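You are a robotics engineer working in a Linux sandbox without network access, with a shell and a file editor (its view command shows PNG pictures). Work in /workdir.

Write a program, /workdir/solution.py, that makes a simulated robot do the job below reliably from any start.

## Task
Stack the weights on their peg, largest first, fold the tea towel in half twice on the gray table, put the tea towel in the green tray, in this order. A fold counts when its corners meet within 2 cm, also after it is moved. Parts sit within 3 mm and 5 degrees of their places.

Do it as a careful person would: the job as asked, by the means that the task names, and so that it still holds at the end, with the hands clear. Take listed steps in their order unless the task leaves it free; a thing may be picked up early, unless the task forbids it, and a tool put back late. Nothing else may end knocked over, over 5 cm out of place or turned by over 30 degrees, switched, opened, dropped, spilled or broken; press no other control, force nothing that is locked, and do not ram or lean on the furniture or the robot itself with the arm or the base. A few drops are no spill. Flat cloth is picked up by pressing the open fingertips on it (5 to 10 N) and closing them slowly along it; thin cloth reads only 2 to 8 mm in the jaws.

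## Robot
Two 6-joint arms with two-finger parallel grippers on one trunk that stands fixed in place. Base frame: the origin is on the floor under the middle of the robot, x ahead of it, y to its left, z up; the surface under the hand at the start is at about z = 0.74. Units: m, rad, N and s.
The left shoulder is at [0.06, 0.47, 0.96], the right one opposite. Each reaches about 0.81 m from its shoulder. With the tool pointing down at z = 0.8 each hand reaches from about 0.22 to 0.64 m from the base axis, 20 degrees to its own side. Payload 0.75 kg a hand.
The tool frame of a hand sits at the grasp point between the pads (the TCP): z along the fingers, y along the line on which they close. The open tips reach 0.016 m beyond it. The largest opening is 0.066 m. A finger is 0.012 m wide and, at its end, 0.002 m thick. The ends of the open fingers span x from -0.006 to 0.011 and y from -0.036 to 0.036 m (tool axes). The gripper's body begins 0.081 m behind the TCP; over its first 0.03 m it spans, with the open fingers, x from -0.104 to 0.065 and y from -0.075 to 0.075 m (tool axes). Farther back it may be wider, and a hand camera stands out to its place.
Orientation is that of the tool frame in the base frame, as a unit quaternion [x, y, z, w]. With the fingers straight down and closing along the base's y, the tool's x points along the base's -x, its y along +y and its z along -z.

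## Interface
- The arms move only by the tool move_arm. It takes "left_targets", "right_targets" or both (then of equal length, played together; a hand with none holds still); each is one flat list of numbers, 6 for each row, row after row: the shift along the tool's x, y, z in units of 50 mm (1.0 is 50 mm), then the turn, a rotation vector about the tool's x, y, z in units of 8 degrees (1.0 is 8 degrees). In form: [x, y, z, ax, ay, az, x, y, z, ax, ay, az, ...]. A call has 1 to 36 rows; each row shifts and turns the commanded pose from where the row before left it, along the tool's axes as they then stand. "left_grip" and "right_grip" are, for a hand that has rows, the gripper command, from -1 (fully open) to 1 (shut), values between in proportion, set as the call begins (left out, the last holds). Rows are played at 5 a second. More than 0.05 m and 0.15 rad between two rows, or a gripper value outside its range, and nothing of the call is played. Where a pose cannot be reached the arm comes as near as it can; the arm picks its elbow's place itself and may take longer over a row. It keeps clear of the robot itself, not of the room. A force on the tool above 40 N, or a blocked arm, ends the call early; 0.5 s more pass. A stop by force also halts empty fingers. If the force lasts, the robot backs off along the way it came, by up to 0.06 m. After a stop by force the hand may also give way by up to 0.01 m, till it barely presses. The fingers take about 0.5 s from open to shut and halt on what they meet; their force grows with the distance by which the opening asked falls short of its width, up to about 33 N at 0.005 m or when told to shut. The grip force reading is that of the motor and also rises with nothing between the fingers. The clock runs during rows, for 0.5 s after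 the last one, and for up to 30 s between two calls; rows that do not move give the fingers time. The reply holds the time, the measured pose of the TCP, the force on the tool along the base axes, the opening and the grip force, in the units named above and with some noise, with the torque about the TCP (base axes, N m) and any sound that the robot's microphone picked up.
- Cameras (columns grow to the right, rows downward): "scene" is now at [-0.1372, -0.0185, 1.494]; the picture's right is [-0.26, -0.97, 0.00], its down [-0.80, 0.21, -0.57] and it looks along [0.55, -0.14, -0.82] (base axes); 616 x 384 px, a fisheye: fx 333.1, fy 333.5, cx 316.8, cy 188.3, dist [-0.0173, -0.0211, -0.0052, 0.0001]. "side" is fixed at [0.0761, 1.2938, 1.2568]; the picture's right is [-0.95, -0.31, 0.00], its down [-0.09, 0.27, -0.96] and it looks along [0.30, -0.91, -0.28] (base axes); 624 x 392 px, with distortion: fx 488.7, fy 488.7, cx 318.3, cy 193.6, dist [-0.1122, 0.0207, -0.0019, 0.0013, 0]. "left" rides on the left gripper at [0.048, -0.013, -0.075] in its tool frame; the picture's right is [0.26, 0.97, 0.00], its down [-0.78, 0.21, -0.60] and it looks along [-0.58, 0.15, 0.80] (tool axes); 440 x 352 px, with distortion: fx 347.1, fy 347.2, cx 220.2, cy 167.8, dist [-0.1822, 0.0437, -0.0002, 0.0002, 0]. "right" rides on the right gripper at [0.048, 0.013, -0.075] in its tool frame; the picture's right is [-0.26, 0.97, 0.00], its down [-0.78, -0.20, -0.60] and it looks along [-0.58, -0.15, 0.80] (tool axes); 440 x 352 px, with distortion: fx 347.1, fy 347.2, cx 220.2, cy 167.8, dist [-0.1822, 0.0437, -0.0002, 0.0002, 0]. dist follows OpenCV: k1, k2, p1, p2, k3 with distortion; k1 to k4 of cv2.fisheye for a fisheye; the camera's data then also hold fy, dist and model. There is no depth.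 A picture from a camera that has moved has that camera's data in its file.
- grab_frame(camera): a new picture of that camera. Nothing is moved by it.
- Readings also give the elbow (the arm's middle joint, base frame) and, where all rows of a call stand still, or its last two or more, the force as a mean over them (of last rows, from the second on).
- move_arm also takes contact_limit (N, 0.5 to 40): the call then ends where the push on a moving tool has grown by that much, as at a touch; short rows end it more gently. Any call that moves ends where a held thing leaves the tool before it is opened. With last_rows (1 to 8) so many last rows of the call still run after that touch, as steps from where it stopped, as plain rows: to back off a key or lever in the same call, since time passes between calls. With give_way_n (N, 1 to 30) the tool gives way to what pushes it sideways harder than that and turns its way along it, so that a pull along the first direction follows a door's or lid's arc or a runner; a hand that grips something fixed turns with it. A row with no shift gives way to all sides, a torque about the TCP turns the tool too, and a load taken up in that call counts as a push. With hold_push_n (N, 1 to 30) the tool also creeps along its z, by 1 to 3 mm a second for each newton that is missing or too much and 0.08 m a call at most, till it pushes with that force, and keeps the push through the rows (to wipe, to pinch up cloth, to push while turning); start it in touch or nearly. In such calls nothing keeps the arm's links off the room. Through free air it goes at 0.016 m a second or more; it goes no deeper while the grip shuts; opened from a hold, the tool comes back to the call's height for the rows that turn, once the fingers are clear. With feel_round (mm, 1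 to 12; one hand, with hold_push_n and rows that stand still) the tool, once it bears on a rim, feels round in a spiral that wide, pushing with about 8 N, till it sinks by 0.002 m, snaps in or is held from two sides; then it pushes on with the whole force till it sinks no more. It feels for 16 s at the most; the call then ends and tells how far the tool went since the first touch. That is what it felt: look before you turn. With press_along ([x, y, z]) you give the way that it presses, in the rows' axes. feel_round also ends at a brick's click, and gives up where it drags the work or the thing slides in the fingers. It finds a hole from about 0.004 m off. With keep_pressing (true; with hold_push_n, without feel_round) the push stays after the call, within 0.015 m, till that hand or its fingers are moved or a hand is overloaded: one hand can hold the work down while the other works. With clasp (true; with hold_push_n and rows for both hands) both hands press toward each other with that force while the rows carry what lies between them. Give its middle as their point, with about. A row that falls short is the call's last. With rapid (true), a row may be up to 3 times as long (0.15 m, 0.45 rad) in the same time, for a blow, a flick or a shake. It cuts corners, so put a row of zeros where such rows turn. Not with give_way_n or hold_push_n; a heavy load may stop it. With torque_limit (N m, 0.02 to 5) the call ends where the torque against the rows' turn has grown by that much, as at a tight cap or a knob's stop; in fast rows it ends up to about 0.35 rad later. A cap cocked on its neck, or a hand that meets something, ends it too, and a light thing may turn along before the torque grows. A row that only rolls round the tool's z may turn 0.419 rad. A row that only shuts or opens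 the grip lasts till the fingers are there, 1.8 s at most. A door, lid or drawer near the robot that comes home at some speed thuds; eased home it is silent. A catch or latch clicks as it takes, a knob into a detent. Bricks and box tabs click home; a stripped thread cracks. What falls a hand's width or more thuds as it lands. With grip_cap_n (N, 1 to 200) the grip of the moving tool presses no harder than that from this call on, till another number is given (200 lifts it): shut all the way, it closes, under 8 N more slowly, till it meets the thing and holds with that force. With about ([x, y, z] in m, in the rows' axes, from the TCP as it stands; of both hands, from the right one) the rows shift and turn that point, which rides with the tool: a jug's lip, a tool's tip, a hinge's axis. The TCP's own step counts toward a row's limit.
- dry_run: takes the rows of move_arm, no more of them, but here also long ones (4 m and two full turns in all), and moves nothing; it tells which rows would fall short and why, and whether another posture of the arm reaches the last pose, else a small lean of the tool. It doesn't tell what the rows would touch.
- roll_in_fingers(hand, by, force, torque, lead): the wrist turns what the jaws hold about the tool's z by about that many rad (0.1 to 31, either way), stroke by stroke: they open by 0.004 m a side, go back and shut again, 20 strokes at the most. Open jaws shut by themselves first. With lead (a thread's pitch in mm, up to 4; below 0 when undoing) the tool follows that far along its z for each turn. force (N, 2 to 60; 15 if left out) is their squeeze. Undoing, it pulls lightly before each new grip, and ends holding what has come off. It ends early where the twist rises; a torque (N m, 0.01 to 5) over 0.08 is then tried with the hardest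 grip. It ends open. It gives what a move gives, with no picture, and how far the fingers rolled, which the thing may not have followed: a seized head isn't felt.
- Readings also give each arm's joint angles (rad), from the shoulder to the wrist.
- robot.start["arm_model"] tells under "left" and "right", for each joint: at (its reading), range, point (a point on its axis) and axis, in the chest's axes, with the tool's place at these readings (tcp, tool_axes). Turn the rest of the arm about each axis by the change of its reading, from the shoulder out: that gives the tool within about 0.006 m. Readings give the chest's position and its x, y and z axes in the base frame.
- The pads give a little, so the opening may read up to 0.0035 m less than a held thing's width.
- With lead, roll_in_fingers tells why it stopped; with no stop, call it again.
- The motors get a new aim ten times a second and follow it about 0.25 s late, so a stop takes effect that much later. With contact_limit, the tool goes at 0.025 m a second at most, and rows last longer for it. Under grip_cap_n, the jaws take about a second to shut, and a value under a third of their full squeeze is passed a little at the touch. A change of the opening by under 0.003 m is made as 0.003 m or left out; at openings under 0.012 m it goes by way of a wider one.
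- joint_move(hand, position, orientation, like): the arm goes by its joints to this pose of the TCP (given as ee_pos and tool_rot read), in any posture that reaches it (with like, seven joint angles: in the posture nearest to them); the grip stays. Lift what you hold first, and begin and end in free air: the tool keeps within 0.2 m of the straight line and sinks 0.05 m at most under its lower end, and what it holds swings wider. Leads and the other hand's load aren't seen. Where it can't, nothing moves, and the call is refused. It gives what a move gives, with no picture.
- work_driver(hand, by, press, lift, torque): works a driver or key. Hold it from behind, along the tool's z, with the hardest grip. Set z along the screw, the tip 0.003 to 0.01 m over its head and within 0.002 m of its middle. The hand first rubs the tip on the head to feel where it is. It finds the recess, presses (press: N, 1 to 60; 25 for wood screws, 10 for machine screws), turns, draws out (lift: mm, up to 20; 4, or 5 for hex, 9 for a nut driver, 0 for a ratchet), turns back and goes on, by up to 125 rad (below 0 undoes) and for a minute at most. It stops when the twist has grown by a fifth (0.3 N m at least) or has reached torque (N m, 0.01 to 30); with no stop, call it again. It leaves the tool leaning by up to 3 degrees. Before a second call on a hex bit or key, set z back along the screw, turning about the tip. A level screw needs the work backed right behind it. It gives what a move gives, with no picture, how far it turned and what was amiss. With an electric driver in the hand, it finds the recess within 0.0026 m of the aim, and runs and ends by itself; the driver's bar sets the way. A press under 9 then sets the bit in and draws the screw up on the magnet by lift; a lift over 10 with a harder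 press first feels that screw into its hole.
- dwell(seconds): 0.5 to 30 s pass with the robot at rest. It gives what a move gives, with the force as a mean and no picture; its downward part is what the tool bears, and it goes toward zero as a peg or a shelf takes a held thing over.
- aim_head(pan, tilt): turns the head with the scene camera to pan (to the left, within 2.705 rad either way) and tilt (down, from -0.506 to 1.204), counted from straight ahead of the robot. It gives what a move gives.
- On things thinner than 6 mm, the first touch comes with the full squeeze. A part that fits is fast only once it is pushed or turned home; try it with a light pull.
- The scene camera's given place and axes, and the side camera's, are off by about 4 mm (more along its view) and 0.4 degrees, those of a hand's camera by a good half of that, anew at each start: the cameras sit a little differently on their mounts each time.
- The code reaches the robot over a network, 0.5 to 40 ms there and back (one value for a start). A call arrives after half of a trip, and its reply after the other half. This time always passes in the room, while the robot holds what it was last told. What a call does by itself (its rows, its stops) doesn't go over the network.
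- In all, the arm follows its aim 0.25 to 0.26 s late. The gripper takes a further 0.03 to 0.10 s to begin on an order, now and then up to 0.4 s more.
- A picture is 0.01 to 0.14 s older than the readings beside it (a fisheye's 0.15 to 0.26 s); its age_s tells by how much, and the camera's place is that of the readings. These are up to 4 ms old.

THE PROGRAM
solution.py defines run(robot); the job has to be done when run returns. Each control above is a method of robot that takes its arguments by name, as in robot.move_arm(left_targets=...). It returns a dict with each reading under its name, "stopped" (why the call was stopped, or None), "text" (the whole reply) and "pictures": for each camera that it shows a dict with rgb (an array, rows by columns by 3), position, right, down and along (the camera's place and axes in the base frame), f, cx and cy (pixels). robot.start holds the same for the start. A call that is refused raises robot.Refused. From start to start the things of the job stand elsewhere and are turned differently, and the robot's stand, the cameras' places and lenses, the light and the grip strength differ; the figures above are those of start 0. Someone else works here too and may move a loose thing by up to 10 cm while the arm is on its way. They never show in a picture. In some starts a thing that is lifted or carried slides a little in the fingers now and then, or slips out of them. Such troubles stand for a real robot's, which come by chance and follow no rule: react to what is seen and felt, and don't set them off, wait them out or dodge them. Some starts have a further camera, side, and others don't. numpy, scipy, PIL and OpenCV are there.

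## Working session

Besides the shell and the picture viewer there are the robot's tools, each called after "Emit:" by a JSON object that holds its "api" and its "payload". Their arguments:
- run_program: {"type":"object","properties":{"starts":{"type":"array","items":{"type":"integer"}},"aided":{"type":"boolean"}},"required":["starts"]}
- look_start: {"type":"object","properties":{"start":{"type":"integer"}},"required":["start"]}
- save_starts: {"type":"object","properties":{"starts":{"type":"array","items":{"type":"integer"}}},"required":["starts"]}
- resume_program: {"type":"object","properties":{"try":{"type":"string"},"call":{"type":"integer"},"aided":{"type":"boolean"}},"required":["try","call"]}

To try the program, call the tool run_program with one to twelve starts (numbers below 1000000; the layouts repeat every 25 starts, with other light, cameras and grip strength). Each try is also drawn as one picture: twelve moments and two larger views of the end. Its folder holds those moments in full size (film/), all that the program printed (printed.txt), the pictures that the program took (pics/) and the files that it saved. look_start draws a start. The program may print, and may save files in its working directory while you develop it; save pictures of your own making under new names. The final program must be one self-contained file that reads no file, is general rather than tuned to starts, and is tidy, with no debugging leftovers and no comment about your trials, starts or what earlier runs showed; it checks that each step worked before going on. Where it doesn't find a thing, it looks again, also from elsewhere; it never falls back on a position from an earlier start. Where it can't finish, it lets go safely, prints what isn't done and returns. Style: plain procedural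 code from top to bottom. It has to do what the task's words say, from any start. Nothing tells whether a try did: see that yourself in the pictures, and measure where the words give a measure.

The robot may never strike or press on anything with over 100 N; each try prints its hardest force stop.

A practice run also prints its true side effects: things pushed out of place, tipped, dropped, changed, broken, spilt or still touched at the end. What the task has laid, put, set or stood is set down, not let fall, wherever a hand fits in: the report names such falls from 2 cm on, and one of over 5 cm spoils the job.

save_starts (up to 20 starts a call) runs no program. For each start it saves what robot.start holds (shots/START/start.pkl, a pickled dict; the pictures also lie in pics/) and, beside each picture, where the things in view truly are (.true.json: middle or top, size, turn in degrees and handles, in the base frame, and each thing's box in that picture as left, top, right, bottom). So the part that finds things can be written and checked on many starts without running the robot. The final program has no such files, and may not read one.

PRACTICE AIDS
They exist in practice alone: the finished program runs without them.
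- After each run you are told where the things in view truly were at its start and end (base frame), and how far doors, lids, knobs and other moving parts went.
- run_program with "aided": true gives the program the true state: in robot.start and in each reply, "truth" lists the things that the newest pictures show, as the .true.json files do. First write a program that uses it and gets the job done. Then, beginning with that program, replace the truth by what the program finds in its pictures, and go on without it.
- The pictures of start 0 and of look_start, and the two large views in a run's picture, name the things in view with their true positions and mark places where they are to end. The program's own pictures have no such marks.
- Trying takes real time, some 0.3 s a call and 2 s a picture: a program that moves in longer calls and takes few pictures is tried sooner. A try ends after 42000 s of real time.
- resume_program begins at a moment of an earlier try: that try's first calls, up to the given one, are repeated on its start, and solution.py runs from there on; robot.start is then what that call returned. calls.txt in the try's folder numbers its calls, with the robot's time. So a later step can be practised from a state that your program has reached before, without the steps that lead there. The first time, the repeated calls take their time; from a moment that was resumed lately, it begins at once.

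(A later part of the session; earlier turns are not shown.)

View /workdir/view/b.png

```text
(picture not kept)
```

View /workdir/view/a.png

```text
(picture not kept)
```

```bash
cd /workdir && wc -l src/*.py && cat src/60_towel.py
```

```text
   36 src/10_head.py
  212 src/20_geom.py
  148 src/30_motion.py
  125 src/35_scene.py
   27 src/36_stripes.py
  215 src/40_calib.py
  133 src/45_solids.py
  305 src/50_weights.py
  374 src/60_towel.py
   27 src/70_main.py
 1602 total
# ---------------------------------------------------------------- holding cloth

def holds_cloth(arm):
    return 0.0008 < arm["width"] < 0.012


def press_down(robot, arms, push):
    """Lower the fingertips till each hand pushes with about that force."""
    stiffness = np.array([43, 265, 227, 78, 37, 10.0])
    for attempt in range(5):
        plans = []
        for arm in arms:
            lack = push - (arm["force"][2] if attempt else 2.0)
            if abs(lack) > 2.5:
                aim = inverse(arm, arm["aim"], arm["q"])
                step = forward(arm, arm["q"])[1][:3].T @ (-min(lack, 12) * UP) / stiffness
                plans.append((arm, [forward(arm, aim + part * step)[0] for part in (0.35, 0.7, 1.0)]))
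        if not plans:
            break
        demand(play(robot, plans))


def feel_down(robot, arm):
    """Lower the hand in small steps till it touches something."""
    limit = max(arm["force"][2], 2.0) + 6.0
    for _ in range(8):
        demand(play(robot, [(arm, [shifted(arm["aim"], -depth * UP) for depth in (0.002, 0.004)])]))
        if arm["force"][2] > limit:
            break


def close_slowly(robot, arms, widths):
    """Close the jaws step by step. Returns whether nothing slipped on the way."""
    aims, smooth = [(arm, [arm["aim"]]) for arm in arms], True
    for width in widths:
        if play(robot, aims, [width] * len(arms), grip_cap_n=30):
            play(robot, aims, [width] * len(arms))
            smooth = False
    return smooth


def drag_cloth(robot, arm, point, shift, yaw):
    """Press the open fingertips on the cloth and slide it over the table."""
< truncated lines 128-188 >
...one for place in crossings[:, 0]):
            continue
        demand(travel(robot, [(arm, [shifted(pose, 0.006 * UP)]) for arm, pose in grasps], speed=0.08))
        press_down(robot, arms, push)
        smooth = close_slowly(robot, arms, [*np.linspace(opening, 0.014, 4)[1:], 0.0])
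        report(robot, arms, 'pinch')  #D
        if smooth and all(holds_cloth(arm) for arm in arms):
            return picture
        set_jaws(robot, arms, opening)
    raise Trouble("could not pinch the flat towel")


def fold_lengthwise(robot, arms, corner):
    """Lift the towel by its middle line and lay it down doubled, with its open right corners at the given place."""
    left, right = (fingertips(arm) for arm in arms)
    square = turn(np.cross(unit(left - right), LEFT)[2] * UP)
    starts = [corner - 0.04 * AHEAD + (0.032 + span) * LEFT for span in (np.linalg.norm(left - right), 0.0)]
    holds = [(arm, on_table(fingertips(arm)), start, square @ arm["pose"][:3, :3]) for arm, start in zip(arms, starts)]
    demand(travel(robot, [(arm, [leaned_out(arm, here + lift, axes, AHEAD) for lift in ([0, 0, 0.12], [-0.02, 0, 0.2])])
                          for arm, here, _, axes in holds], speed=0.1))
    demand(travel(robot, [(arm, [leaned_out(arm, start + [-0.015, 0, 0.2], axes)]) for arm, _, start, axes in holds],
                  speed=0.12, rest=2))
    report(robot, arms, 'hang', [fingertips(arm) for arm in arms])  #D
    slope = [[-0.015, 0, 0.157], [0.01, 0, 0.14], [0.058, 0, 0.13], [0.16, 0, 0.027], [0.178, 0, 0.013]]
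    demand(travel(robot, [(arm, [leaned_out(arm, start + step, axes, AHEAD) for step in slope])
                          for arm, _, start, axes in holds], speed=0.1))
    report(robot, arms, 'fold1')  #D


def take_right_end(robot, arms, corner):
    """Stand the strip's right end on edge; the left hand holds it up while the right slides down to clamp both layers."""
    left, right = arms
    hinge = unit(corner - on_table(fingertips(left)))
    upward, inward, _ = turn(hinge * 1.5).T
    normal = np.cross(inward, upward)
    foot = corner + 0.006 * UP
    lying, standing = right["pose"], frame(foot, pointing(0.81 * inward - 0.58 * upward, -normal))
    go(robot, right, *[tips_at(foot + turn(hinge * 1.5 * part) @ [0.142, 0.032, 0], between(lying, standing, part)[:3, :3])
                       for part in (0.25, 0.5, 0.75, 1.0)], speed=0.1)
    set_jaws(robot, [left], OPENING, rows=1)
    clamp = tips_at(foot + 0.06 * inward + 0.13 * upward, pointing(-0.64 * inward - 0.76 * upward, normal))
    back = -clamp[:3, 2]
    go(robot, left, shifted(left["pose"], 0.12 * UP), shifted(clamp, 0.07 * back + 0.03 * UP), shifted(clamp, 0.05 * back), speed=0.15)
    go(robot, left, shifted(clamp, -0.003 * inward), speed=0.08)
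    close_slowly(robot, [left], [0.02, 0.0])
    if not holds_cloth(left):
        raise Trouble("the left hand missed the towel's crease")
    level = frame(foot, pointing(np.cos(END_LEAN) * inward + np.sin(END_LEAN) * upward, -normal))

    def astride(depth, height, part=1.0):
        return tips_at(foot + depth * inward + height * upward + 0.004 * normal, between(standing, level, part)[:3, :3])

    for least in (0.0019, 0.0019, 0.0017, 0.0008):
        set_jaws(robot, [right], 0.055, rows=1)
        report(robot, arms, 'r-open')  #D
        go(robot, right, astride(0.032, 0.102), speed=0.07)
        set_jaws(robot, [right], 0.018, rows=1)
        report(robot, arms, 'r-mid')  #D
        go(robot, right, astride(END_DEPTH, END_HOLD), speed=0.05)
        report(robot, arms, 'r-in')  #D
        close_slowly(robot, [right], [0.0, 0.0])
        report(robot, arms, 'r-shut')  #D
        if holds_cloth(right) and right["width"] > least:
            break
        set_jaws(robot, [right], OPENING, rows=1)
        go(robot, right, astride(-0.03, END_HOLD), astride(-0.03, 0.16, 0.5), astride(0.032, 0.16, 0.5), speed=0.1)
    else:
        raise Trouble("the right hand missed the towel's end")
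    set_jaws(robot, [left], OPENING, rows=1)
    go(robot, left, shifted(left["pose"], 0.05 * back + 0.03 * UP), frame([corner[0] + 0.08, 0.2, TABLE_Z + 0.16], attitude(-np.pi / 2, 0.4)))


def fold_across(robot, arms, head, target):
    """Draw the strip by its right end till the left corners lie at the target, then lay that end onto them."""
    (left, right), out = arms, -LEFT

    def hold(point, roll=0.0):
        return leaned_out(right, point, rolled(out, roll, END_LEAN))

    def crossing_near(point, height, radius):
        place = find_crossing(scene_picture(robot, head), on_table(point, height), out, np.cross(UP, out), radius)
        if place is None:
            place = find_crossing(hand_picture(robot, left), on_table(point, height), out, np.cross(UP, out), radius)
        return place

    def lay(*steps, speed=0.1):
        go(robot, right, *[hold(on_table(lower + offset + way * out, height)) for way, height in steps], speed=speed)

    top = on_table(target + END_HOLD * AHEAD + 0.28 * out, 0.24)
    go(robot, right, hold(on_table(fingertips(right) + 0.04 * LEFT + 0.05 * AHEAD, 0.14), 0.9), hold(top, 0.2), speed=0.1)
    for _ in range(4):
        lower = crossing_near(target + 0.04 * AHEAD + 0.02 * out, 0.003, 0.07)
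        if lower is None or not holds_cloth(right):
            raise Trouble("lost the towel while drawing it into place")
        lack = (target + 0.034 * out - lower) @ out
        report(robot, arms, 'up')  #D
        if lack < 0.006:
            break
        top = top + lack * out
        go(robot, right, hold(top, 0.2), speed=0.1)
    print('old out', mm(unit(on_table(top) - on_table(lower + (END_HOLD - STRIPE_INSET) * AHEAD))))  #D
    out = stripe_way(scene_picture(robot, head), lower, out)
    across = np.cross(UP, out)
    offset = 0.031 * across - 0.007 * out
    lay((0.2, 0.205), (0.14, 0.15))
    usual = fingertips(right) - 0.025 * across - 0.023 * UP
    held = find_crossing(hand_picture(robot, left), usual, UP, across, 0.02)
    print('out', mm(out), 'held', held is not None and mm(held - usual))  #D
    if held is not None:
        offset += ((usual - held) @ across) * across - (usual - held)[2] * out
    lay((0.19, 0.195), (0.13, 0.15), (0.07, 0.09))
    hand_picture(robot, arms[0])  #D
    report(robot, arms, 'half')  #D
    moved = crossing_near(lower, 0.003, 0.02)
    lower = lower if moved is None else moved
    lay((0.017, 0.035), (0.0, 0.012), speed=0.06)
    settle(robot, [(right, hold(on_table(lower + offset, 0.012)))], within=0.002, tries=2)
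    hand_picture(robot, arms[0])  #D
    report(robot, arms, 'down', [fingertips(right) - lower - offset])  #D
    set_jaws(robot, [right], OPENING, rows=1)
    lay((0.0, 0.07), (0.1, 0.15))
    report(robot, arms, 'fold2')  #D
    upper = crossing_near(lower, 0.007, 0.035)
    if upper is None or np.linalg.norm((upper - lower)[:2]) > 0.02:
        raise Trouble("the towel's corners do not meet")
    return upper, out


def fold_towel(robot, arms, head, stand):
    """Fold the towel twice, clear of the tray and the stack. Returns where its stripes cross and the way to its last crease."""
    picture = pinch_middle_line(robot, arms, head, stack_points(stand, len(WEIGHTS)))
    tray, edge = find_tray(picture), find_table_edge(picture)
    rim = box_points(tray, TRAY_HALF, TRAY_HEIGHT) if tray else np.zeros((0, 3))
    for near in np.arange(0.31, 0.235, -0.01):
        bound = rim[rim[:, 0] < near + 0.18, 1].max(initial=-1.0)
        if bound < -0.34 or near < edge + 0.025:
            break
    end = max(-0.21, bound + 0.01, -0.17 - max(0.0, near - 0.26))
    if stand[0, 3] < near + 0.26:
        end = min(end, stand[1, 3] - 0.07 - TOWEL_LENGTH)
    corner = on_table([max(near, 0.265), end])
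    wrist = near + END_HOLD - arms[1]["wrist"] * np.sin(END_LEAN) - arms[1]["shoulder"][0]
    limit = arms[1]["shoulder"][1] + np.sqrt((REACH - 0.008) ** 2 - wrist ** 2) + END_DEPTH
    print('plan', edge, near, bound, end, limit)  #D
    fold_lengthwise(robot, arms, corner)
    take_right_end(robot, arms, corner)
    return fold_across(robot, arms, head, on_table([near, np.clip(bound + 0.36, limit - 0.03, limit)]))


# ---------------------------------------------------------------- into the tray

def take_crease(robot, arm, crease, out, roll):
    """Slide the lower finger under the crease of the folded towel and close the jaws on all layers."""
    axes = rolled(out, roll)
    side = np.array([0, -np.sign(axes[2, 1]) / 2, 0])

    def lower_tip_at(depth, height, width=OPENING):
        return frame(on_table(crease - depth * out, height) - axes @ (FINGERTIPS + width * side), axes)

    SWAY = {1: ((0.004, 0.01), (0.013, -0.01), (0.021, 0.01), (0.028, -0.01), (0.03, 0.01), (0.03, 0.0)),
            2: ((-0.008, -0.045), (0.026, -0.012), (0.03, 0.005), (0.03, 0.0)), 3: ((0.03, 0.0),)}[VAR]
    go(robot, arm, lower_tip_at(-0.014, 0.1), width=OPENING)
    go(robot, arm, lower_tip_at(-0.014, 0.012), speed=0.1)
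    feel_down(robot, arm)
    height = carry(arm["pose"], FINGERTIPS + OPENING * side)[2] - TABLE_Z + 0.003
    go(robot, arm, lower_tip_at(-0.014, height), speed=0.05, free=False)
    settle(robot, [(arm, lower_tip_at(-0.014, height))])
    report(robot, [arm], 't-ready', [crease, height * UP])  #D
    for _ in range(3):
        strokes = [shifted(lower_tip_at(depth, height), sway * np.cross(UP, out)) for depth, sway in SWAY]
        if not try_go(robot, arm, *strokes, speed=0.025, free=False, contact_limit=12):
            break
        height += 0.002
        go(robot, arm, shifted(arm["pose"], 0.004 * UP), speed=0.05, free=False)
    report(robot, [arm], 't-in')  #D
    for width, depth, lift in ((0.04, 0.032, 0.012), (0.018, 0.035, 0.022), (0.0, 0.037, 0.03)):
        for _ in range(2):
            if not try_go(robot, arm, lower_tip_at(depth, height + lift, width), width=width, speed=0.05, rest=0, free=False, grip_cap_n=30):
                break
    set_jaws(robot, [arm], 0.0, rows=1)
    report(robot, [arm], 't-shut')  #D
    return holds_cloth(arm)


def trailing(path, way):
    """The direction that a towel, drawn along this path like a trailer, has at each of its points."""
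    ways = []
    for start, end in zip(path, path[1:]):
        for _ in range(20):
            way = unit(0.14 * way + (end - start) / 20)
        ways.append(way)
    return ways


def path_into(tray, here, way):
    """Waypoints and directions by which the towel is drawn over the tray's short side and ends up along the tray."""
    middle, axis = tray["middle"], tray["axis"]
    across, choices = np.cross(UP, axis), []
    for before in (0.135, 0.1, 0.07):
        for swerve in np.arange(-0.06, 0.061, 0.01):
            path = [here, middle - before * axis + swerve * across, middle + 0.02 * axis + 0.6 * swerve * across, middle + 0.085 * axis]
            ways = trailing(path, way)
            path[-1] = path[-1] + 0.1 * (ways[-1] @ across) * across
            cost = max(0.15, abs(ways[-1] @ across)) + abs(swerve) - 0.5 * before + max(0.0, 0.35 - unit(path[1] - here) @ way)
            choices.append((cost, path[1:], ways))
    return min(choices, key=lambda choice: choice[0])[1:]


def grasp_folded(robot, arms, head, crossing, out):
    """Take the folded towel by its last crease, having drawn it away from the tray if the hand has no room. Returns the tray."""
    for attempt in range(6):
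        park(robot, arms)
        picture = scene_picture(robot, head)
        tray, found = find_tray(picture), find_crossing(picture, crossing, out, np.cross(UP, out), 0.12)
        if tray is None or found is None:
            continue
        crossing, out = found, stripe_way(picture, found, out)
        across = np.cross(UP, out)
        crease = on_table(crossing + 0.036 * across + 0.178 * out)
        rim = box_points(tray, TRAY_HALF, TRAY_HEIGHT) - crease
        room = (rim @ out)[np.abs(rim @ across) < 0.045].min(initial=1.0)
        print('room', room, mm(out))  #D
        if room < 0.12 and attempt < 3:
            drag_cloth(robot, arms[0], crossing + 0.025 * across, (room - 0.165) * out, bearing(out))
            crossing = crossing + 0.7 * (room - 0.165) * out
            report(robot, arms, 'nudged')  #D
        elif take_crease(robot, arms[1], crease, out, np.interp(room, [0.075, 0.15], [0.65, 1.0])):
            return find_tray(scene_picture(robot, head), tray) or tray
    raise Trouble("could not grasp the folded towel")


def lies_in_tray(picture, tray):
    """Whether the tray's middle is covered and its rim is bare."""
    tray = find_tray(picture, tray) or tray
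    points = box_points(tray, TRAY_HALF - 0.004, TRAY_HEIGHT - 0.004)
    green, depth = sample(greenness(balanced(picture["rgb"])), project(picture, points[None]))[0] > 0.15, depth_in(tray, TRAY_HALF, points)
    print('in tray', green[depth < 0.009].mean(), green[depth > 0.05].mean())  #D
    return green[depth < 0.009].mean() > 0.8 and green[depth > 0.05].mean() < 0.3


def put_in_tray(robot, arms, head, crossing, out):
    """Draw the folded towel by its crease over the tray's rim, low and briskly so that its layers keep together."""
    right, tray = arms[1], grasp_folded(robot, arms, head, crossing, out)

    def hold(point, height, way, roll):
        while roll > 0.1 and overreach(right, tips_at(on_table(point, height), rolled(way, roll))) > -0.01:
            roll -= 0.05
        return leaned_out(right, on_table(point, height), rolled(way, roll))

    here, out = on_table(fingertips(right)), -heading(bearing(right["pose"][:3, 2]))
    (gate, inside, end), ways = path_into(tray, here, out)
    way = ways[2]
    go(robot, right, hold(here + 0.03 * unit(gate - here), 0.06, out, 0.7), hold(gate, 0.065, ways[0], 0.7),
       hold(inside, 0.07, ways[1], 0.7), hold(end - 0.003 * way, 0.06, way, 0.6), speed=0.24)
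    report(robot, [right], 't-end', [gate, inside, end, *ways])  #D
    seen = find_tray(scene_picture(robot, head), tray) or tray
    if np.linalg.norm(seen["middle"] - tray["middle"]) > 0.025:
        lifted, tray, way = hold(end - 0.15 * way, 0.26, way, 0.2), seen, seen["axis"]
        end = tray["middle"] + 0.085 * way
        go(robot, right, lifted, *[hold(end - back * way, height, way, 0.2) for back, height in ((0.2, 0.26), (0.19, 0.21), (0.0, 0.06))], speed=0.1)
    go(robot, right, hold(end - 0.11 * way, 0.15, way, 0.2), speed=0.08)  #D
    report(robot, [right], 't-high')  #D
    go(robot, right, hold(end - 0.02 * way, 0.06, way, 0.4), speed=0.08)  #D
    go(robot, right, hold(end, 0.03, way, 0.3), hold(end, 0.017, way, 0.2), speed=0.08)
    report(robot, [right], 't-down')  #D
    set_jaws(robot, [right], 0.03, rows=1)
    go(robot, right, hold(end + 0.005 * way, 0.035, way, 0.2), hold(end + 0.01 * way, 0.1, way, 0.2), speed=0.08)
    park(robot, arms)
    report(robot, [right], 'tray')  #D
    if not lies_in_tray(scene_picture(robot, head), tray):
        raise Trouble("the towel does not lie within the tray")
```

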